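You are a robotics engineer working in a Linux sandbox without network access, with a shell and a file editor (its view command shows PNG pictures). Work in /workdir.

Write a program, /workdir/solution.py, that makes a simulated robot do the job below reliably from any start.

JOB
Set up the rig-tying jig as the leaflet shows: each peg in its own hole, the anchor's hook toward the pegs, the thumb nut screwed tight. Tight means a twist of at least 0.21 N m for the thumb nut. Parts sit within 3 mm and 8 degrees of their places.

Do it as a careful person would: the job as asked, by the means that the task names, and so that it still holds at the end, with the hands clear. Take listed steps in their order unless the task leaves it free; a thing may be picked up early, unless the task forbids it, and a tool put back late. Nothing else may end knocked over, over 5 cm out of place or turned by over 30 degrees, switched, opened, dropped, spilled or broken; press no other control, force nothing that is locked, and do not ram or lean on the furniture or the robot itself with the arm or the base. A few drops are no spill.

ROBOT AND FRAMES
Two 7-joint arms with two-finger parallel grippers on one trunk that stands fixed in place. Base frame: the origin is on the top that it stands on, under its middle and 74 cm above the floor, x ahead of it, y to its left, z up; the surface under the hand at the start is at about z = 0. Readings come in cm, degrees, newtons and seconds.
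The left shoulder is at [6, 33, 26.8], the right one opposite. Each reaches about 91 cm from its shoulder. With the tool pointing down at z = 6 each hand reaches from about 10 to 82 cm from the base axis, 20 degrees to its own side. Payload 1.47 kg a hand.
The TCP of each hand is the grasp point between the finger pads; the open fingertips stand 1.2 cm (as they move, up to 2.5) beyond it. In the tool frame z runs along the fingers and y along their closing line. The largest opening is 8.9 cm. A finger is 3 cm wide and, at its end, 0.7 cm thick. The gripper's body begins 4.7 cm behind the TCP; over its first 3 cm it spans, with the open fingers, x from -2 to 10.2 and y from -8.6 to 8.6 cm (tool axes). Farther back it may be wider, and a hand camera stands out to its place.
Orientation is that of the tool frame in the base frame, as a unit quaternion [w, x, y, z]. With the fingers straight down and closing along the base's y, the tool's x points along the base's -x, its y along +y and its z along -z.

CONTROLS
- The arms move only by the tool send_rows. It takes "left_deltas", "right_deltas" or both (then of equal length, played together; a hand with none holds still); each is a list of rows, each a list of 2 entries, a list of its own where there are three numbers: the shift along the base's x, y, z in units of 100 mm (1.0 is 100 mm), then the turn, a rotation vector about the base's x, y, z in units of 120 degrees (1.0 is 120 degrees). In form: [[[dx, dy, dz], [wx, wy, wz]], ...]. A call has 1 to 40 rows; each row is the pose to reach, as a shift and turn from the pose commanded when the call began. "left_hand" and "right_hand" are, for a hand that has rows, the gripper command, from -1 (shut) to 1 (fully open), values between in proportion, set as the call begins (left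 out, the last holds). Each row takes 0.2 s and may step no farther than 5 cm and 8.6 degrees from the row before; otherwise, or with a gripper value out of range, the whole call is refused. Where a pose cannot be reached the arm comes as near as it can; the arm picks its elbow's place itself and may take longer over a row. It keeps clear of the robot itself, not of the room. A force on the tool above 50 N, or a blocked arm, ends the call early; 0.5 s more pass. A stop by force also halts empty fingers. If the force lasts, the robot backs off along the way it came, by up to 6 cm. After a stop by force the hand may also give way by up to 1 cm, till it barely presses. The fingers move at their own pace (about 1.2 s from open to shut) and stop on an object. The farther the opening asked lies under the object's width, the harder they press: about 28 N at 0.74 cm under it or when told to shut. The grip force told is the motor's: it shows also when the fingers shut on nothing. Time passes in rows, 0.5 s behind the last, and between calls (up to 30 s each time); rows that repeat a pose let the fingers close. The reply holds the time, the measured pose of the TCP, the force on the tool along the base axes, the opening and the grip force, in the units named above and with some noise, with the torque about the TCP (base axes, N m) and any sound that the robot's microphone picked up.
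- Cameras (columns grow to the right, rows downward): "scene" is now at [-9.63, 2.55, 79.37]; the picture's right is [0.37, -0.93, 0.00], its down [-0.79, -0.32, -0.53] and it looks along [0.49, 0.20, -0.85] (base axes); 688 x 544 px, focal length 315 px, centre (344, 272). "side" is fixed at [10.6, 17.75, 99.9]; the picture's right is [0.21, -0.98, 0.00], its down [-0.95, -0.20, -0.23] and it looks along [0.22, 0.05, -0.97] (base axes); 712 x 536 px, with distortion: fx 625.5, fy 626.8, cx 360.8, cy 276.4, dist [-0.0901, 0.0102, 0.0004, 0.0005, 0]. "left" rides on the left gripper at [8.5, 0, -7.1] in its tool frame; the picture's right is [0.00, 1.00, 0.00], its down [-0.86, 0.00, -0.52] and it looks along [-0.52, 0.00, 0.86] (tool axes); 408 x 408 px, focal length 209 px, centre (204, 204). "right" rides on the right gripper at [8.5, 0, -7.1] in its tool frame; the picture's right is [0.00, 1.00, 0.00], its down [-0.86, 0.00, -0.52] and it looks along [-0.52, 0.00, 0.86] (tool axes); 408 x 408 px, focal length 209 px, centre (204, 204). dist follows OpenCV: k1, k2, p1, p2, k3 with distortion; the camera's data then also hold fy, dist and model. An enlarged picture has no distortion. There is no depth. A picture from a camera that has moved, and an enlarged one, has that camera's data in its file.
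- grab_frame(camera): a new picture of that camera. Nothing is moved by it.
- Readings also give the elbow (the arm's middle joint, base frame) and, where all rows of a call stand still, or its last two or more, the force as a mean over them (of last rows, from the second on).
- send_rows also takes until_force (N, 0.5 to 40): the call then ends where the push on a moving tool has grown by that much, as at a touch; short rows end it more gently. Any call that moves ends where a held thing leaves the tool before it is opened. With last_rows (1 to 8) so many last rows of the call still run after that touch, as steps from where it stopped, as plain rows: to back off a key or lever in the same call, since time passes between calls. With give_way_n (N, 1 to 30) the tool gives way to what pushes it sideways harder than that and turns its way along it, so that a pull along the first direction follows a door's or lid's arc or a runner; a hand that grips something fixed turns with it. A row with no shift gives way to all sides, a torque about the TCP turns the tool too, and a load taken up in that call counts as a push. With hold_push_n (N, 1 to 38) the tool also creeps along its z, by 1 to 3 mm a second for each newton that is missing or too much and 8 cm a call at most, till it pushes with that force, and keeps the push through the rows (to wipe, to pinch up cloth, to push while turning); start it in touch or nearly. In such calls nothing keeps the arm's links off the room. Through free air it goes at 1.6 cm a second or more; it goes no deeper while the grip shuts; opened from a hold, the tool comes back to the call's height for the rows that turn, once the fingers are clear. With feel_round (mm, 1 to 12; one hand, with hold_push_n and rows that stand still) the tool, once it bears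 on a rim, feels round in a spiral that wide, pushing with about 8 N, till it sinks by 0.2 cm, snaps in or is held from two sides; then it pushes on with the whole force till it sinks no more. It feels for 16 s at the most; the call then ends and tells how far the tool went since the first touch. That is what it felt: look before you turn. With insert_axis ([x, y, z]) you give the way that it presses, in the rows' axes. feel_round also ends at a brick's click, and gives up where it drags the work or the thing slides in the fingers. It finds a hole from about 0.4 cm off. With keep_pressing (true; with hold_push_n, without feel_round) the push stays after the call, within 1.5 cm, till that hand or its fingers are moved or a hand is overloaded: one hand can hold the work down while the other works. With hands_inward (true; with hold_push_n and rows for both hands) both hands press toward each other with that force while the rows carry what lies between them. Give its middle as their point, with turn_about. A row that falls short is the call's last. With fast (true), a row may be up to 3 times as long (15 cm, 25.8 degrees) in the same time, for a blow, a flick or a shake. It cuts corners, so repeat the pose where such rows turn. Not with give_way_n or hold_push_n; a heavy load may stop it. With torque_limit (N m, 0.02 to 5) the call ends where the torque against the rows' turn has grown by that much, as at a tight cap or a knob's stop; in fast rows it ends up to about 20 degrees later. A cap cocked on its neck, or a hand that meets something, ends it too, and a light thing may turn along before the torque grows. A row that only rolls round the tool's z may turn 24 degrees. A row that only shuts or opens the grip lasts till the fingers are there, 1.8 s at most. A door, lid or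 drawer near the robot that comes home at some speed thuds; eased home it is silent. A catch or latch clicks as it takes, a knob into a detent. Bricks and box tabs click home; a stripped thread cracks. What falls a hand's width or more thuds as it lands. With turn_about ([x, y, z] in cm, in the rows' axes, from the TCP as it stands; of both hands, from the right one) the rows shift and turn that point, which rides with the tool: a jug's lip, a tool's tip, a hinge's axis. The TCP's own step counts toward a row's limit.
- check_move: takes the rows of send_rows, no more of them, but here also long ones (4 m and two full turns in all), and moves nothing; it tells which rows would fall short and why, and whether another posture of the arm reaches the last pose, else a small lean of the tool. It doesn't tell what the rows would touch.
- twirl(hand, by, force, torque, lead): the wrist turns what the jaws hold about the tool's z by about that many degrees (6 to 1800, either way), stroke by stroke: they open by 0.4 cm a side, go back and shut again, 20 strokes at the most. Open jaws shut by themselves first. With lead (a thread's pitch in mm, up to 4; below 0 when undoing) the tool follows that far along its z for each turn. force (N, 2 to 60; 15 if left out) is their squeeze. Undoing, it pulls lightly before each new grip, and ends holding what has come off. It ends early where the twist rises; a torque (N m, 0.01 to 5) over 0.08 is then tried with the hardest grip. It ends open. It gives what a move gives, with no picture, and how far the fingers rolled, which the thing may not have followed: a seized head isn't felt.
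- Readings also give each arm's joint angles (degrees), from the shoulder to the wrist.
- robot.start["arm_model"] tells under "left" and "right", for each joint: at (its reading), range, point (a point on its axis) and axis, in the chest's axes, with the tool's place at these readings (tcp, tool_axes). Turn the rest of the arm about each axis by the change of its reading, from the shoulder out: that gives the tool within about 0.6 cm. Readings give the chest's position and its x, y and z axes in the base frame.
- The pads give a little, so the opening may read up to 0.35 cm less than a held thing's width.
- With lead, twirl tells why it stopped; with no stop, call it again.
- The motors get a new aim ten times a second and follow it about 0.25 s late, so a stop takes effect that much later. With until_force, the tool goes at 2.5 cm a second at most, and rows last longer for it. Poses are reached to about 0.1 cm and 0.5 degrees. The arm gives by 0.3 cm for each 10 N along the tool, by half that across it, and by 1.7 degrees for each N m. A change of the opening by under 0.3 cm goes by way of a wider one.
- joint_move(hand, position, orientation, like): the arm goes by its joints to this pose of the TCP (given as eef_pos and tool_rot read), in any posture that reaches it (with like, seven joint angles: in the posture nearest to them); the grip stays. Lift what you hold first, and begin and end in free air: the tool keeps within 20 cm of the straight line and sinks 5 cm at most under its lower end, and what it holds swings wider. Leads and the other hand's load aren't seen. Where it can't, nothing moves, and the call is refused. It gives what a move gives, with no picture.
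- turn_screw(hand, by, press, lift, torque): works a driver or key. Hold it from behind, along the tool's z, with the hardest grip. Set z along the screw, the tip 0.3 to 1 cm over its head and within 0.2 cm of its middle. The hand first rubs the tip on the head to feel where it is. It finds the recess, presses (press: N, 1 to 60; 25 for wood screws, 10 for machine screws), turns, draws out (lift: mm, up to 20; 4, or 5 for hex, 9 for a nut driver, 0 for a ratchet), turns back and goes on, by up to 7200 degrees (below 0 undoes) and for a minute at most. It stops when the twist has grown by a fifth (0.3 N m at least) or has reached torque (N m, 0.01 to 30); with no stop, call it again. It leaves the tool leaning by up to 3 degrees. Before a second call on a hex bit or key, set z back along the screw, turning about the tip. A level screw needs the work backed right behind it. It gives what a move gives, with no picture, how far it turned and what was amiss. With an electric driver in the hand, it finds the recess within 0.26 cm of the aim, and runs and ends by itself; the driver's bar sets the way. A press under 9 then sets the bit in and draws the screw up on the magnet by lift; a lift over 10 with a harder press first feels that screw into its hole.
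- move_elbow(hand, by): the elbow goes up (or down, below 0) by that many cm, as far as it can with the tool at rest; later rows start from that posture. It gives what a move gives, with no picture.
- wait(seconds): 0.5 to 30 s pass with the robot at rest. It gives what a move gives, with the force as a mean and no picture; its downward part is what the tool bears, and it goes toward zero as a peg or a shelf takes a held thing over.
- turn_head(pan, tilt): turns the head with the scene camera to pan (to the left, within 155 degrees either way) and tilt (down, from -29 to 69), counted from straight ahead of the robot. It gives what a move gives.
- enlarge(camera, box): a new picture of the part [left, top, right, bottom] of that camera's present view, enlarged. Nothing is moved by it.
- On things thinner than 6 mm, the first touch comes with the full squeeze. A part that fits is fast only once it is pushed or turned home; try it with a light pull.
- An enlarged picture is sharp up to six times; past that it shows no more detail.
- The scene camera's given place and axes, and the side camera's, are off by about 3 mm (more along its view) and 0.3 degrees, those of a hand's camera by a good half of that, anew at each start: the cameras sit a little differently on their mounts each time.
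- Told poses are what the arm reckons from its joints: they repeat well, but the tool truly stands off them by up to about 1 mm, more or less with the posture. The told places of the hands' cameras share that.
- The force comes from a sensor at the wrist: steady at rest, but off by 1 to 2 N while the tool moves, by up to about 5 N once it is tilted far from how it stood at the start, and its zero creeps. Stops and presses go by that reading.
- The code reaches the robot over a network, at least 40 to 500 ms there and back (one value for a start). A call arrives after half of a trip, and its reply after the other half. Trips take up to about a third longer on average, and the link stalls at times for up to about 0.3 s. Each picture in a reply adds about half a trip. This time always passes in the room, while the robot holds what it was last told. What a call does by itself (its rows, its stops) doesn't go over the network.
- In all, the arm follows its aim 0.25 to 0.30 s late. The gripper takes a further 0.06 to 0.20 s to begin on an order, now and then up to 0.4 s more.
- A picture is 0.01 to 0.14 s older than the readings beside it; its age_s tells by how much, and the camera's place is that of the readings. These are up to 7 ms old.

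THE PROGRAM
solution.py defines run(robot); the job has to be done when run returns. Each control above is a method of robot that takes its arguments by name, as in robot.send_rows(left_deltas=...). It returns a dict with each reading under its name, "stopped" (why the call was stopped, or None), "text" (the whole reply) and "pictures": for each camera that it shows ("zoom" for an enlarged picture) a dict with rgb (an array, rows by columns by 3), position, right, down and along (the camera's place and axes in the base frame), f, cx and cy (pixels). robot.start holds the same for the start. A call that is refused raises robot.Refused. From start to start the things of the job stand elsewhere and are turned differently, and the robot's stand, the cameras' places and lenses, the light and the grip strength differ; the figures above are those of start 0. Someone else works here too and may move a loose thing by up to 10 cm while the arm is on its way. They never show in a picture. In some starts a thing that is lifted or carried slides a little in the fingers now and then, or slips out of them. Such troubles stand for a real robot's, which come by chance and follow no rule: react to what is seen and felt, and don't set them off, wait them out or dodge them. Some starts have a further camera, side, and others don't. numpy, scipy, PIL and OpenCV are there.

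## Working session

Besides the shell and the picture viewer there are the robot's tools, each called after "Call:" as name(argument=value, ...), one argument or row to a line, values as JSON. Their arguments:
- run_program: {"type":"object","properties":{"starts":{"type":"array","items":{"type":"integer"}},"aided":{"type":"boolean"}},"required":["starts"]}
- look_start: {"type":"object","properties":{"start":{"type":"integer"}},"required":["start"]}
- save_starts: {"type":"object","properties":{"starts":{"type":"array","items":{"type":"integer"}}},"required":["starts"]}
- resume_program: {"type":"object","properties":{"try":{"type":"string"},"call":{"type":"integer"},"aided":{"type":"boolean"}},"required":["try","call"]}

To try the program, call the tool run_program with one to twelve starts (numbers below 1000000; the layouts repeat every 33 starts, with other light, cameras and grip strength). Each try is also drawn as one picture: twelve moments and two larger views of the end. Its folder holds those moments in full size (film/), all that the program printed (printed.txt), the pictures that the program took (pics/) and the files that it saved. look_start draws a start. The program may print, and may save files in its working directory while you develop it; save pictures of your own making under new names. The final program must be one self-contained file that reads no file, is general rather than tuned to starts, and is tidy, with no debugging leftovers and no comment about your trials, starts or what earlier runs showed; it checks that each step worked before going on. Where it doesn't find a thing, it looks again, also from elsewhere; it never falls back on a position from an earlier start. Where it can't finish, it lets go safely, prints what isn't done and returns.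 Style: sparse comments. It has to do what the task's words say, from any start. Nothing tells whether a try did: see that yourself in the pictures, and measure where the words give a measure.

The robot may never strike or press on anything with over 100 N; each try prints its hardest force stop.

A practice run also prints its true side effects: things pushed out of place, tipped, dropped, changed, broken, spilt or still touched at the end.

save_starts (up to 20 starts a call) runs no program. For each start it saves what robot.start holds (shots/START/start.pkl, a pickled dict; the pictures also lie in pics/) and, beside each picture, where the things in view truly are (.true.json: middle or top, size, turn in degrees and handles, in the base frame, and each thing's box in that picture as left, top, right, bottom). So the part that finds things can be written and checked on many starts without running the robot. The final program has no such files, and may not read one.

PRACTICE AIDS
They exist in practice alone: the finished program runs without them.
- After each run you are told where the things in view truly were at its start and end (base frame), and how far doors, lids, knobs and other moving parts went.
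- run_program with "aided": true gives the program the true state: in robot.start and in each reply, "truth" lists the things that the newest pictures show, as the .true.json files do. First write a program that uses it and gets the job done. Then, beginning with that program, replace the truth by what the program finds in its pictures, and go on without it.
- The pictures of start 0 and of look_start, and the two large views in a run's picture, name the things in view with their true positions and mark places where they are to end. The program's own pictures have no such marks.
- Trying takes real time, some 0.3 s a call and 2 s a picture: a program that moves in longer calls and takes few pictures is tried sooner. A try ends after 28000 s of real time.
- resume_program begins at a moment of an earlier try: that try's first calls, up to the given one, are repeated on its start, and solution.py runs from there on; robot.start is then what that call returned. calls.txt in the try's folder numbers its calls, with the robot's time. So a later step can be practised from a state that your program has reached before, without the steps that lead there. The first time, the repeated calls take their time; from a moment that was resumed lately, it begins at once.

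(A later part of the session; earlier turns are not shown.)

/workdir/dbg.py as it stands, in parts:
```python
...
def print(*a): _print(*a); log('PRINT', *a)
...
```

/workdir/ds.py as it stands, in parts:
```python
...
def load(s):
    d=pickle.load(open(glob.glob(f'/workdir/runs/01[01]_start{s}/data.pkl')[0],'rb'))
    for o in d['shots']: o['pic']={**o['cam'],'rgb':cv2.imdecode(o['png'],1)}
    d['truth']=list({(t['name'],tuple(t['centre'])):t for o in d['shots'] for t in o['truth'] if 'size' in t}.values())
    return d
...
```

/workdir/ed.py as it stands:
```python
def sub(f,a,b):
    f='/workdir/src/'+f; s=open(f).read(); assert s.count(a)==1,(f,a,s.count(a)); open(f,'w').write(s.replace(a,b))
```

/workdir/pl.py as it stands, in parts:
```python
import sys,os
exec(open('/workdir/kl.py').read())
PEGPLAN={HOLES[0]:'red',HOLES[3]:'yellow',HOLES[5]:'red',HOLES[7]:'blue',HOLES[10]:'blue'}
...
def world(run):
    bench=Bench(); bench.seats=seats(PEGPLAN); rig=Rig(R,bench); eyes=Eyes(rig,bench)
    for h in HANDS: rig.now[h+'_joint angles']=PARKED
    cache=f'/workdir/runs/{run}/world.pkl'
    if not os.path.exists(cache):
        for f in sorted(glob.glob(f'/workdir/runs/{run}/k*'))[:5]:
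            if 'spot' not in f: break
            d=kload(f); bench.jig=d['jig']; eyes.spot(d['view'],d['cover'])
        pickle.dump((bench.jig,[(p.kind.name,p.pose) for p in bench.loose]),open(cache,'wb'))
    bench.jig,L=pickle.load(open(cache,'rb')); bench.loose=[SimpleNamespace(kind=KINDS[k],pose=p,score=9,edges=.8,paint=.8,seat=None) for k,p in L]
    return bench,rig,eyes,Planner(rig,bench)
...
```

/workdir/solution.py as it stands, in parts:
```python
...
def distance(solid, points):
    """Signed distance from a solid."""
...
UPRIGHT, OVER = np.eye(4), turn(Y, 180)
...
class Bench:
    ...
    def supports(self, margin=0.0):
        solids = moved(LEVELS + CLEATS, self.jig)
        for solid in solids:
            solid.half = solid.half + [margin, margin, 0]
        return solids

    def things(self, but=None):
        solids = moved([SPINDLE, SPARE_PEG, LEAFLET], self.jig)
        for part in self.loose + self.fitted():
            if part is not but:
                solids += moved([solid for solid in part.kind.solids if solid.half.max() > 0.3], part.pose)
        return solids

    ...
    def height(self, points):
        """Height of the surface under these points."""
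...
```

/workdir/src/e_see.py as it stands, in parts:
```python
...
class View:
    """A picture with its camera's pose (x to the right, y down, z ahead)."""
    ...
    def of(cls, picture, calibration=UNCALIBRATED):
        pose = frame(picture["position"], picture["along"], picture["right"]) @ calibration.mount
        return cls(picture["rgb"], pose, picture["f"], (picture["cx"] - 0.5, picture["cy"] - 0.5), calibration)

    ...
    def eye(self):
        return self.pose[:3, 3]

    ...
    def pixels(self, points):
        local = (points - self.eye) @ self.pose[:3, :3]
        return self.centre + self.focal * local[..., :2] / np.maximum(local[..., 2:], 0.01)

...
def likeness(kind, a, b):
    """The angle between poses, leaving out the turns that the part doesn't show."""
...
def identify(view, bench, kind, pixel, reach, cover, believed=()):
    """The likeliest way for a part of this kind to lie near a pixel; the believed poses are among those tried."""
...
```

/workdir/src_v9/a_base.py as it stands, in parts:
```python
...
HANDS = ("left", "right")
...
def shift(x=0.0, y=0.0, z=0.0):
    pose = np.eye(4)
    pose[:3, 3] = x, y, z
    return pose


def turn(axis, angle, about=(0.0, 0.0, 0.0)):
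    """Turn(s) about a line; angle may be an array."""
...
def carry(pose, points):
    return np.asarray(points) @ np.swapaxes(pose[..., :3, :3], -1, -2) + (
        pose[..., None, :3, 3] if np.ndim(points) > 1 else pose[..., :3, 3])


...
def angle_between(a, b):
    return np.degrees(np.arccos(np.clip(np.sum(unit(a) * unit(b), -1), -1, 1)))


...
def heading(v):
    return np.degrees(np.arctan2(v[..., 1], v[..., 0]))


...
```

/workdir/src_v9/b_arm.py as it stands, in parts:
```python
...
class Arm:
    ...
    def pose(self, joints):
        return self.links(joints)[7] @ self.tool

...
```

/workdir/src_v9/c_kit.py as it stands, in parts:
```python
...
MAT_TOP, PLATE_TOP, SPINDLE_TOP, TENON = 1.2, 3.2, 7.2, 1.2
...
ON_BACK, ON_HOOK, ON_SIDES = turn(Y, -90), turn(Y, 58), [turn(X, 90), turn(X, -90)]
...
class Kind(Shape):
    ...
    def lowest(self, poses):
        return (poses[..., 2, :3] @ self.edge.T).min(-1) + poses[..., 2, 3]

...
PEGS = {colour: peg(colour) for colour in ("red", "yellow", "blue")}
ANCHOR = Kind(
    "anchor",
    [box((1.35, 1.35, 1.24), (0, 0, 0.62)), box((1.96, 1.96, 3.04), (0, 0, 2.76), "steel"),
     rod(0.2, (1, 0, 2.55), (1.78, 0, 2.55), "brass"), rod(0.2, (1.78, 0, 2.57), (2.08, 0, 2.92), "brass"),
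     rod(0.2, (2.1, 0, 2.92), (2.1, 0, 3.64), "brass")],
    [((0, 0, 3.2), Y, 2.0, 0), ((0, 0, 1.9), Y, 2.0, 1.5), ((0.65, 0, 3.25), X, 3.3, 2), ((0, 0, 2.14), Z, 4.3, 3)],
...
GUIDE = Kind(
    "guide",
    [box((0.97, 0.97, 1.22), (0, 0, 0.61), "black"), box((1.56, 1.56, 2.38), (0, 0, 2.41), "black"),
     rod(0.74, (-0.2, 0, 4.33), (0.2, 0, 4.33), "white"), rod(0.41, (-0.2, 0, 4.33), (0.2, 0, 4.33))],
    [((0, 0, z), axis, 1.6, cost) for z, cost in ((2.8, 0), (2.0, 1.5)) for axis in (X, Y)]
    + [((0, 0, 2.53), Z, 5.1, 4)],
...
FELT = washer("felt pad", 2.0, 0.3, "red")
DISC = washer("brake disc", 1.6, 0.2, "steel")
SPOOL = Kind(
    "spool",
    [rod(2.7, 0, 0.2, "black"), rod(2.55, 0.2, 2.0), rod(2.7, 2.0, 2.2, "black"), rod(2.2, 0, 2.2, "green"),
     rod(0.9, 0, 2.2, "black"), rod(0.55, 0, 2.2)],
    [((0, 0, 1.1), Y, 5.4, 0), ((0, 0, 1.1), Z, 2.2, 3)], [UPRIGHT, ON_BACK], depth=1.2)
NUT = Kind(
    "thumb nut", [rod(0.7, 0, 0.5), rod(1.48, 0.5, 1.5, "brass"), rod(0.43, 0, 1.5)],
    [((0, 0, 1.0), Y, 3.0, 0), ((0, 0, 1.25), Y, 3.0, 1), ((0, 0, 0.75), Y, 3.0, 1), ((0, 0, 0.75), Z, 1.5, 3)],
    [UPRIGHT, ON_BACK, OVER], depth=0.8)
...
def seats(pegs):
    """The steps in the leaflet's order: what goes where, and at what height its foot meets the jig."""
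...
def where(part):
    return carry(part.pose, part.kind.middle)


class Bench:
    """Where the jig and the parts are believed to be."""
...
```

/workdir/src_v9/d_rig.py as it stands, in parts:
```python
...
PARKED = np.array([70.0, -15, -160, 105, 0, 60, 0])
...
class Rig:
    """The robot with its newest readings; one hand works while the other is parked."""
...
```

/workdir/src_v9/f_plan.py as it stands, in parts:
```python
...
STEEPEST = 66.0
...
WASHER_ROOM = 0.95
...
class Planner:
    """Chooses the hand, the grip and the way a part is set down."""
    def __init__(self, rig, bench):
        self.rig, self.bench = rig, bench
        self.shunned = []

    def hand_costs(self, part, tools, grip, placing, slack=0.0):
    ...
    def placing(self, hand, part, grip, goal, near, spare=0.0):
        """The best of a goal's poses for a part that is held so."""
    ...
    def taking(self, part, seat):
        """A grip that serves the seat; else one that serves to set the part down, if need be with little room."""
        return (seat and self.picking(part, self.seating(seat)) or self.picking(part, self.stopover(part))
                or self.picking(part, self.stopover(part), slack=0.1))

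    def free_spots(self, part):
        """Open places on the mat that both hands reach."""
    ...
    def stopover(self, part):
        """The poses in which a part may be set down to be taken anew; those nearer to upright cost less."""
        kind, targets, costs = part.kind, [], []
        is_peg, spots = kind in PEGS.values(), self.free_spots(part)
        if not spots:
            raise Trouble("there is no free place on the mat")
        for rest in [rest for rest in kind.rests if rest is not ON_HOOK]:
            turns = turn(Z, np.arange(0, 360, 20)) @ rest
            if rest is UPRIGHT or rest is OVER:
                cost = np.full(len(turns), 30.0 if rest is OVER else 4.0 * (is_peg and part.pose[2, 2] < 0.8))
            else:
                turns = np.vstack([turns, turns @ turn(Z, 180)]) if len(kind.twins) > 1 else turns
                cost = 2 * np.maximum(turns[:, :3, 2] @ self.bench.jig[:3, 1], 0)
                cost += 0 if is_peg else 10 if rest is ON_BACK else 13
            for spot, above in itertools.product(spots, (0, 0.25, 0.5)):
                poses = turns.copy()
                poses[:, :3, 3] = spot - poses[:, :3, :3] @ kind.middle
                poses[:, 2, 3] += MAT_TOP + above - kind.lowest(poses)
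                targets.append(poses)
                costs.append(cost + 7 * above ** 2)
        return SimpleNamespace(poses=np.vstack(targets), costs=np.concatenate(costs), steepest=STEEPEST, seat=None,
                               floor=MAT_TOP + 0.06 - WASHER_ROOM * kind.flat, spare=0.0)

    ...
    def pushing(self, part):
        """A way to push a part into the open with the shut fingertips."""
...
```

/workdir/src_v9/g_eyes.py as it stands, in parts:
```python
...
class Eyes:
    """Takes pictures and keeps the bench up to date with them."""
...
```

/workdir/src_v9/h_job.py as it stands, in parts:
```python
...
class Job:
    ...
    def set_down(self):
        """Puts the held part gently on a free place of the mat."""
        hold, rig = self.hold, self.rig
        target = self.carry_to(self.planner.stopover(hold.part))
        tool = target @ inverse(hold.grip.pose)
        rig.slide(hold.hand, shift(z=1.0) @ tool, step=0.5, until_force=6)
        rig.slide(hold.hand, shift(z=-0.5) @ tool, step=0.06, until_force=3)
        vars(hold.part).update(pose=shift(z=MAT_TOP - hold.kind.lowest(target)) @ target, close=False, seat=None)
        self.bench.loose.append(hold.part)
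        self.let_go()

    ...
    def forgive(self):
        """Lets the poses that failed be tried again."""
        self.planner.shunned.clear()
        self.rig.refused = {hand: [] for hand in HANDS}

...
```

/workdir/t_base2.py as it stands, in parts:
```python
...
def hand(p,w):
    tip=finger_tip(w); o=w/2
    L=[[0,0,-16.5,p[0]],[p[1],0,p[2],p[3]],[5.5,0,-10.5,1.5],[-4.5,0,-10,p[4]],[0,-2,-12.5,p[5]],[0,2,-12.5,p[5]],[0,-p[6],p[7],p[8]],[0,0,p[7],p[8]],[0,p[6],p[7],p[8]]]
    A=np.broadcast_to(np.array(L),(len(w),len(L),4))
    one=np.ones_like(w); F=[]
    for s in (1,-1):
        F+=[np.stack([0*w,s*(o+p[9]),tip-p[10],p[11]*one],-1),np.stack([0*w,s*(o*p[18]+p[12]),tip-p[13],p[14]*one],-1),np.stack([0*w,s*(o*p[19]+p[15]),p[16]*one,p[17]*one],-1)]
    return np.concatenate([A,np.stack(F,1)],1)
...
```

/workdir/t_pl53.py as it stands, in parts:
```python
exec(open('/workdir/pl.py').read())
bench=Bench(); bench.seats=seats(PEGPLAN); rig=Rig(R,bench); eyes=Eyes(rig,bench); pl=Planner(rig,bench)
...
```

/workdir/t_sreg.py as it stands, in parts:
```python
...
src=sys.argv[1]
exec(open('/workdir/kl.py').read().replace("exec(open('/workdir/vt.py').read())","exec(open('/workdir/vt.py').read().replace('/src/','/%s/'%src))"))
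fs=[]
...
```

View /workdir/v/a.png

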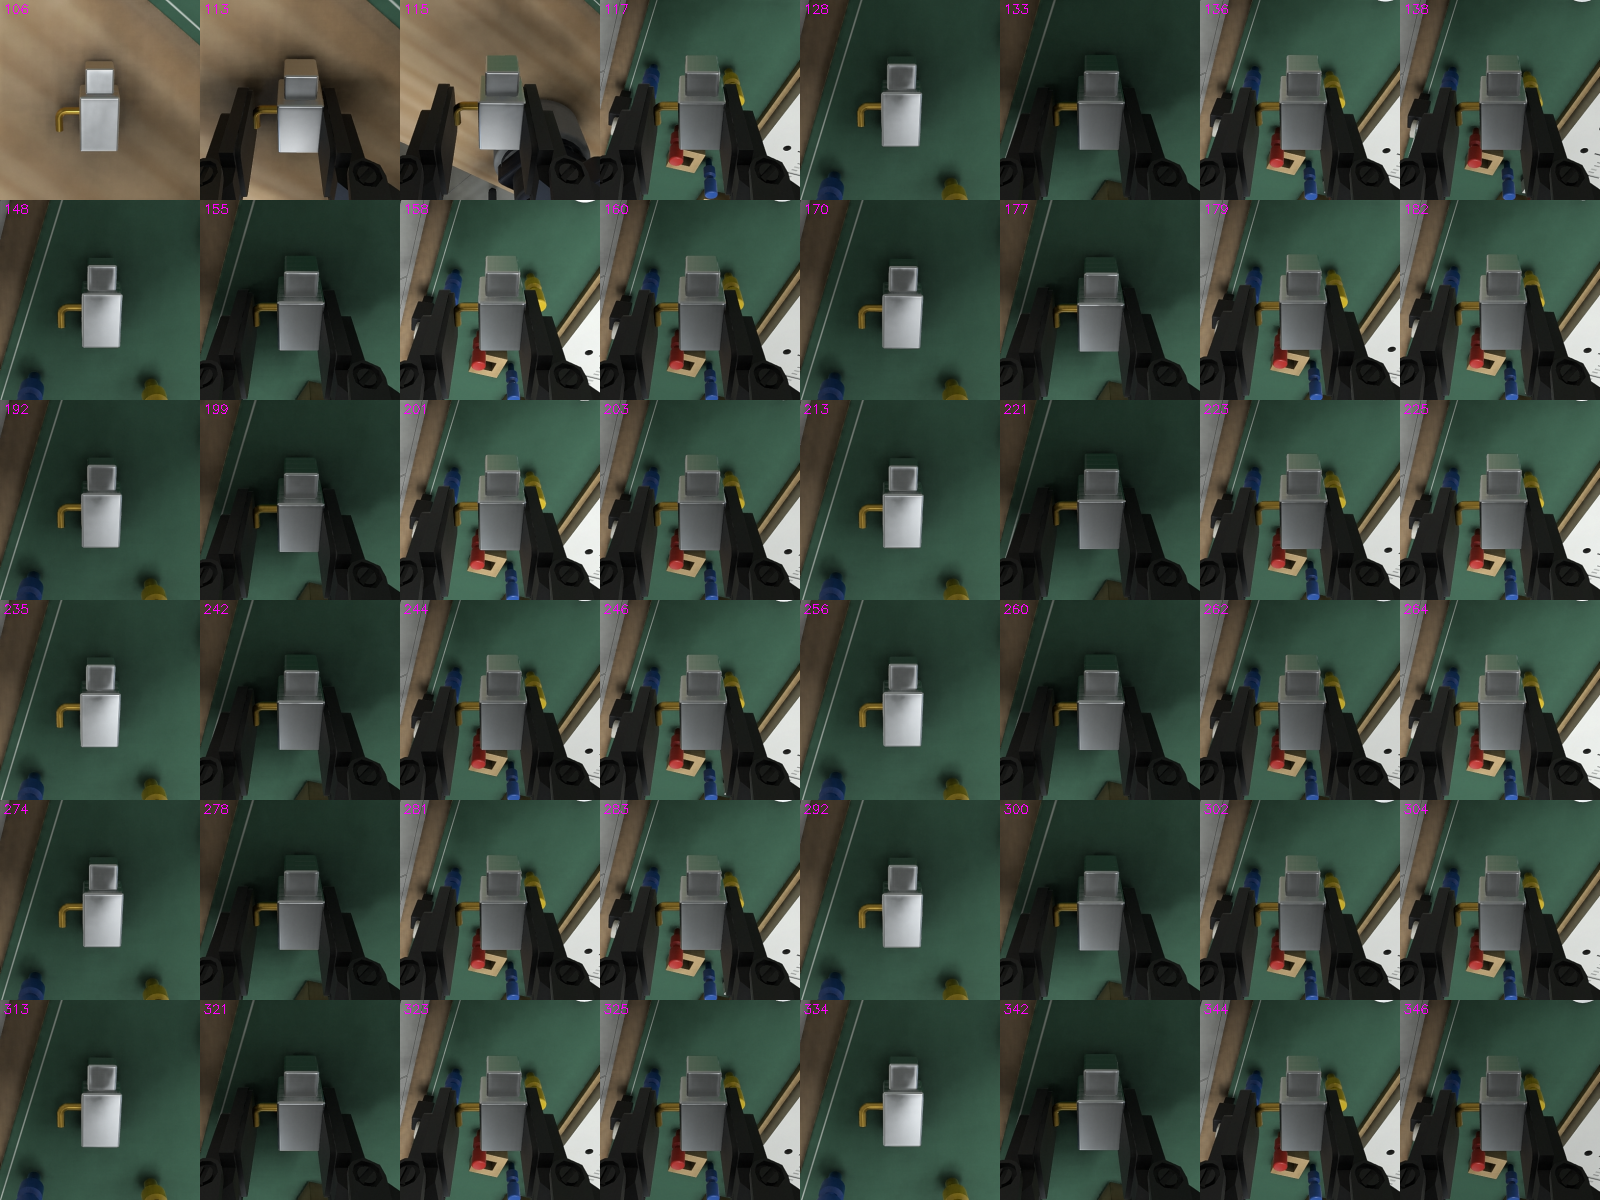

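```bash
cd /workdir && PYTHONPATH=. python - <<'E'
from ed import sub
sub('f_plan.py','''        self.shunned = []
''','''        self.shunned, self.stops = [], []
''')
sub('f_plan.py','''        """The poses in which a part may be set down to be taken anew; those nearer to upright cost less."""''',
'''        """The poses in which a part may be set down to be taken anew: best upright, and not as it lay before."""''')
sub('f_plan.py','''        return SimpleNamespace(poses=np.vstack(targets), costs=np.concatenate(costs), steepest=STEEPEST, seat=None,
''','''        poses, costs = np.vstack(targets), np.concatenate(costs)
        for before in self.stops + [part.pose]:
            near = np.linalg.norm(carry(poses, kind.middle) - carry(before, kind.middle), axis=1) < 4
            costs = costs + near * np.where(likeness(kind, poses, before) < 50, 20, 2)
        return SimpleNamespace(poses=poses, costs=costs, steepest=STEEPEST, seat=None,
''')
sub('h_job.py','''        vars(hold.part).update(pose=shift(z=MAT_TOP''','''        self.planner.stops.append(hold.part.pose)
        vars(hold.part).update(pose=shift(z=MAT_TOP''')
sub('h_job.py','''        self.planner.shunned.clear()
''','''        self.planner.shunned, self.planner.stops = [], []
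''')
E
grep -n "def apart" -A6 src/a_base.py; ls shots | tr '\n' ' '; python - <<'E'
import json
print(json.load(open('/workdir/shots/2/pics/000_scene.true.json'))[:2] if __import__('os').path.exists('/workdir/shots/2/pics/000_scene.true.json') else __import__('glob').glob('/workdir/shots/2/**',recursive=True))
E
cat > t_chain.py <<'E'
import sys,os
src=sys.argv[1]
exec(open('/workdir/pl.py').read().replace("exec(open('/workdir/kl.py').read())","exec(open('/workdir/kl.py').read().replace(\"exec(open('/workdir/vt.py').read())\",\"exec(open('/workdir/vt.py').read().replace('/src/','/%s/'%src))\"))"))
def mk(k,T,at):
    T=T.copy(); T[:3,3]=np.array(at)-T[:3,:3]@k.middle; return SimpleNamespace(kind=k,pose=T,score=9,edges=.8,paint=.8,seat=None)
def chain(pl,bench,part,seat,n=8):
    out=[]; t0=time.time()
    for step in range(n):
        plan=pl.taking(part,seat)
        if not plan:
            d=pl.pushing(part)
            if not d: out.append('NONE'); break
            out.append('push'); part.pose=shift(*d.way)@part.pose; continue
        if plan.goal.seat: out.append('SEAT%s c%.0f'%(plan.hand[0],plan.cost)); break
        place=pl.placing(plan.hand,part,plan.grip,pl.stopover(part),plan.joints)
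        if hasattr(pl,'stops'): pl.stops.append(part.pose)
        part.pose=shift(z=1.2-part.kind.lowest(place.target))@place.target
        out.append('%s c%.0f %s t%.0f y%.0f'%(plan.hand[0],plan.cost,where(part)[:2].round(),angle_between(part.pose[:3,2],Z),heading(part.pose[:3,2])))
    else: out.append('LOOP')
    return '%d: '%len(out)+' | '.join(out)+' %.0fs'%(time.time()-t0)
def fresh(x,y):
    bench=Bench(); bench.seats=seats(PEGPLAN); rig=Rig(R,bench); eyes=Eyes(rig,bench); pl=Planner(rig,bench)
    for h in HANDS: rig.now[h+'_joint angles']=PARKED
    bench.jig=shift(x,y,0)@turn(Z,-90); return bench,pl
if len(sys.argv)==2:
  for side in ON_SIDES:
    bench,pl=fresh(25.2,3)
    others=[mk(PEGS['red'],turn(Z,-73)@turn(Y,52),[28.43,22.5,2.8]),mk(PEGS['blue'],np.eye(4),[34,18.5,3.43]),mk(PEGS['yellow'],np.eye(4),[37.3,5.6,3.43]),mk(PEGS['blue'],np.eye(4),[44.1,7.6,3.43]),mk(PEGS['red'],np.eye(4),[39.4,14.4,3.43]),mk(GUIDE,np.eye(4),[45.8,11.8,3.73]),mk(FELT,np.eye(4),[19.7,-20.5,2.25]),mk(SPOOL,np.eye(4),[37.9,-25.4,2.3]),mk(DISC,np.eye(4),[37.2,-4,2.2])]
    T=turn(Z,128)@side; a=mk(ANCHOR,T,np.array([8.9,6.7,.98])-.65*T[:3,0]); bench.loose=[a]+others
    print(chain(pl,bench,a,bench.seats[0],5),flush=True)
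E
(python t_chain.py src_v9 > /tmp/c0.txt & python t_chain.py src > /tmp/c1.txt; wait); cat /tmp/c0.txt /tmp/c1.txt
```

```text
88:def apart(a, b):
89-    """Distance and angle between two poses."""
90-    return np.array([np.linalg.norm(a[:3, 3] - b[:3, 3]), np.linalg.norm(turn_between(a, b))])
91-
92-
93-def heading(v):
94-    return np.degrees(np.arctan2(v[..., 1], v[..., 0]))
0 1 10 11 12 13 14 15 16 17 18 19 2 3 4 5 6 7 8 9 2: r c10 [ 41. -12.] t0 y0 | SEATr c3 7s
2: r c21 [ 41. -12.] t90 y-150 | SEATl c13 6s
2: r c10 [ 41. -12.] t0 y0 | SEATr c3 7s
2: r c21 [ 41. -12.] t90 y-150 | SEATl c13 6sTraceback (most recent call last):
  File "<stdin>", line 2, in <module>
KeyError: slice(None, 2, None)
```

```bash
cd /workdir && cat > t_chain2.py <<'E'
import sys,json
sys.argv.append('x'); exec(open('/workdir/t_chain.py').read())
bench,pl=fresh(25.2,3)
cal=SimpleNamespace(mount=np.eye(4),gains=np.ones(3),jig=bench.jig)
f='runs/039_start53/pics/128_zoom'; d=json.load(open(f+'.json')); d={k:np.array(v) for k,v in d.items()}; d['rgb']=cv2.imread(f+'.png')[...,::-1].copy(); v=View.of(d,cal)
r=identify(v,bench,ANCHOR,v.pixels(np.array([42.3,1.4,2.2])),1.5,()); print(where(r),r.pose[:3,:3],r.score)
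for phantom in (0,1):
    bench,pl=fresh(25.2,3)
    others=[mk(PEGS['red'],turn(Z,-73)@turn(Y,52),[28.43,22.5,2.8]),mk(PEGS['blue'],np.eye(4),[34,18.5,3.43]),mk(PEGS['yellow'],np.eye(4),[37.3,5.6,3.43]),mk(PEGS['blue'],np.eye(4),[44.1,7.6,3.43]),mk(PEGS['red'],np.eye(4),[39.4,14.4,3.43]),mk(GUIDE,np.eye(4),[45.8,11.8,3.73]),mk(FELT,np.eye(4),[19.7,-20.5,2.25]),mk(SPOOL,np.eye(4),[37.9,-25.4,2.3]),mk(DISC,np.eye(4),[37.2,-4,2.2])]
    if phantom: others.append(mk(NUT,np.eye(4),[41,-12,2]))
    a=SimpleNamespace(**vars(r)); bench.loose=[a]+others
    print(np.round(pl.free_spots(a),1).tolist())
    print(chain(pl,bench,a,bench.seats[0],5),flush=True)
E
(python t_chain2.py src_v9 > /tmp/c0.txt & python t_chain2.py src > /tmp/c1.txt; wait); cat /tmp/c0.txt /tmp/c1.txt; ls shots/2/pics; head -c 600 shots/2/pics/*scene.true.json
```

```text
[42.37  1.54  2.18] [[ 0.94  0.   -0.35]
 [ 0.35  0.    0.94]
 [ 0.   -1.   -0.  ]] 15.750610893765284
[[40.7, -12.0, 2.1], [42.2, 1.5, 2.1], [28.7, -22.5, 2.1]]
6: l c18 [42.  2.] t90 y110 | l c18 [42.  2.] t90 y110 | l c18 [42.  2.] t90 y110 | l c18 [42.  2.] t90 y110 | l c18 [42.  2.] t90 y110 | LOOP 28s
[[42.2, 1.5, 2.1], [28.7, -22.5, 2.1], [36.2, -16.5, 2.1]]
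6: l c18 [42.  2.] t90 y110 | l c18 [42.  2.] t90 y110 | l c18 [42.  2.] t90 y110 | l c18 [42.  2.] t90 y110 | l c18 [42.  2.] t90 y110 | LOOP 29s
[42.37  1.54  2.18] [[ 0.94  0.   -0.35]
 [ 0.35  0.    0.94]
 [ 0.   -1.   -0.  ]] 15.750610893765284
[[40.7, -12.0, 2.1], [42.2, 1.5, 2.1], [28.7, -22.5, 2.1]]
2: l c18 [ 41. -12.] t90 y110 | SEATr c10 7s
[[42.2, 1.5, 2.1], [28.7, -22.5, 2.1], [36.2, -16.5, 2.1]]
3: l c18 [ 29. -22.] t90 y90 | r c10 [ 36. -16.] t0 y0 | SEATr c3 12s
000_left.json
000_left.png
000_left.true.json
000_right.json
000_right.png
000_right.true.json
000_scene.json
000_scene.png
000_scene.true.json
000_side.json
000_side.png
000_side.true.json
{"time_s": 0.0, "things": [{"name": "red peg", "centre": [17.5, 49.3, 0.7], "size": [1.4, 1.4, 4.5], "yaw": 179.0, "tilt": 90, "foot_top_z": [0.0, 1.4]}, {"name": "blue peg", "centre": [47.9, 46.0, 3.5], "size": [1.4, 1.4, 4.5], "yaw": -55.0, "tilt": 0, "foot_top_z": [1.2, 5.7], "box": [335, 248, 339, 258]}, {"name": "yellow peg", "centre": [16.9, 38.6, 0.7], "size": [1.4, 1.4, 4.5], "yaw": -104.0, "tilt": 90, "foot_top_z": [-0.1, 1.5], "box": [296, 326, 306, 335]}, {"name": "blue peg", "centre": [36.2, 57.7, 2.3], "size": [1.4, 1.4, 4.5], "yaw": -107.0, "tilt": 0, "foot_top_z": [0.0, 4.5]}, {
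```

```bash
cd /workdir && PYTHONPATH=. python - <<'E'
from ed import sub
sub('f_plan.py','''        return SimpleNamespace(poses=poses, costs=costs, steepest=STEEPEST, seat=None,
                               floor=MAT_TOP + 0.06 - WASHER_ROOM * kind.flat, spare=0.0)''','''        return SimpleNamespace(poses=poses, costs=costs, steepest=STEEPEST, seat=None, spare=0.0,
                               floor=MAT_TOP + 0.06 - WASHER_ROOM * kind.flat)''')
E
python build.py && python lint.py && diff final_v2.py solution.py; cp solution.py final_v3.py; rm -rf src_v10; cp -r src src_v10; md5sum solution.py
cat > t_fuzz.py <<'E'
import sys,json
seed=int(sys.argv[2]); exec(open('/workdir/t_chain.py').read())
rng=np.random.default_rng(seed)
while True:
    x,y=[(25.2,3),(30.2,3),(30.2,13),(30.2,23),(25.2,13),(25.2,23)][rng.integers(6)]
    bench,pl=fresh(x,y)
    def place(kind,rest):
        while True:
            p=carry(bench.jig,np.array([rng.uniform(-38,36),rng.uniform(-17,20),0])); T=turn(Z,rng.uniform(0,360))@rest
            lvl=bench.height(p); q=mk(kind,T,p); q.pose[2,3]+=lvl-kind.lowest(q.pose); rim=carry(q.pose,kind.edge)
            walls=[s for s in bench.supports() if s.pose[2,3]+s.half[2]>lvl+.3]+bench.things()+pl.rig.posts
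            if lvl<2 and min(distance(s,rim).min() for s in walls)>0.3 and np.ptp(bench.height(rim))==0: return q
    kinds=[ANCHOR,GUIDE]+[PEGS[c] for c in ('red','blue','yellow','blue','red')]+[SPOOL,NUT]
    first=[0,0,0,1,1,2,4,6,7,8][rng.integers(10)]; si=first if first<7 else {7:8,8:10}[first]
    for s in bench.seats[:si]: s.filled=True
    for kind in kinds[first+1:]: bench.loose.append(place(kind,UPRIGHT))
    kind=bench.seats[si].kind; ri=rng.integers(1,len(kind.rests)); part=place(kind,kind.rests[ri]); bench.loose.append(part)
    print((x,y),kind.name,ri,where(part).round(1),'y%.0f'%heading(part.pose[:3,2]),'>>',end=' ')
    try: print(chain(pl,bench,part,bench.seats[si],8),flush=True)
    except Exception as e: print('EXC',repr(e),flush=True)
E
nohup nice -n 19 timeout 2100 python t_fuzz.py src_v10 1 > /tmp/fuzz1.txt 2>&1 &
sleep 25; cat /tmp/fuzz1.txt
```

```text
unused def run
attrs never read {None}
2088 lines; >120: 0 max 120
1273c1273
<         self.shunned = []
---
>         self.shunned, self.stops = [], []
1382c1382
<         """The poses in which a part may be set down to be taken anew; those nearer to upright cost less."""
---
>         """The poses in which a part may be set down to be taken anew: best upright, and not as it lay before."""
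1401,1402c1401,1406
<         return SimpleNamespace(poses=np.vstack(targets), costs=np.concatenate(costs), steepest=STEEPEST, seat=None,
<                                floor=MAT_TOP + 0.06 - WASHER_ROOM * kind.flat, spare=0.0)
---
>         poses, costs = np.vstack(targets), np.concatenate(costs)
>         for before in self.stops + [part.pose]:
>             near = np.linalg.norm(carry(poses, kind.middle) - carry(before, kind.middle), axis=1) < 4
>             costs = costs + near * np.where(likeness(kind, poses, before) < 50, 20, 2)
>         return SimpleNamespace(poses=poses, costs=costs, steepest=STEEPEST, seat=None, spare=0.0,
>                                floor=MAT_TOP + 0.06 - WASHER_ROOM * kind.flat)
1901a1906
>         self.planner.stops.append(hold.part.pose)
2019c2024
<         self.planner.shunned.clear()
---
>         self.planner.shunned, self.planner.stops = [], []
1f40a434a0823f8abe0093e2d1beca8a  solution.py
(30.2, 13) red peg 2 [42.3  0.4  3.4] y69 >> 2: l c10 [ 34. -14.] t90 y180 | SEATl c9 14s
(30.2, 23) red peg 2 [46.  -0.2  3.4] y-122 >> 2: r c11 [38. -7.] t90 y140 | SEATl c9 9s
```

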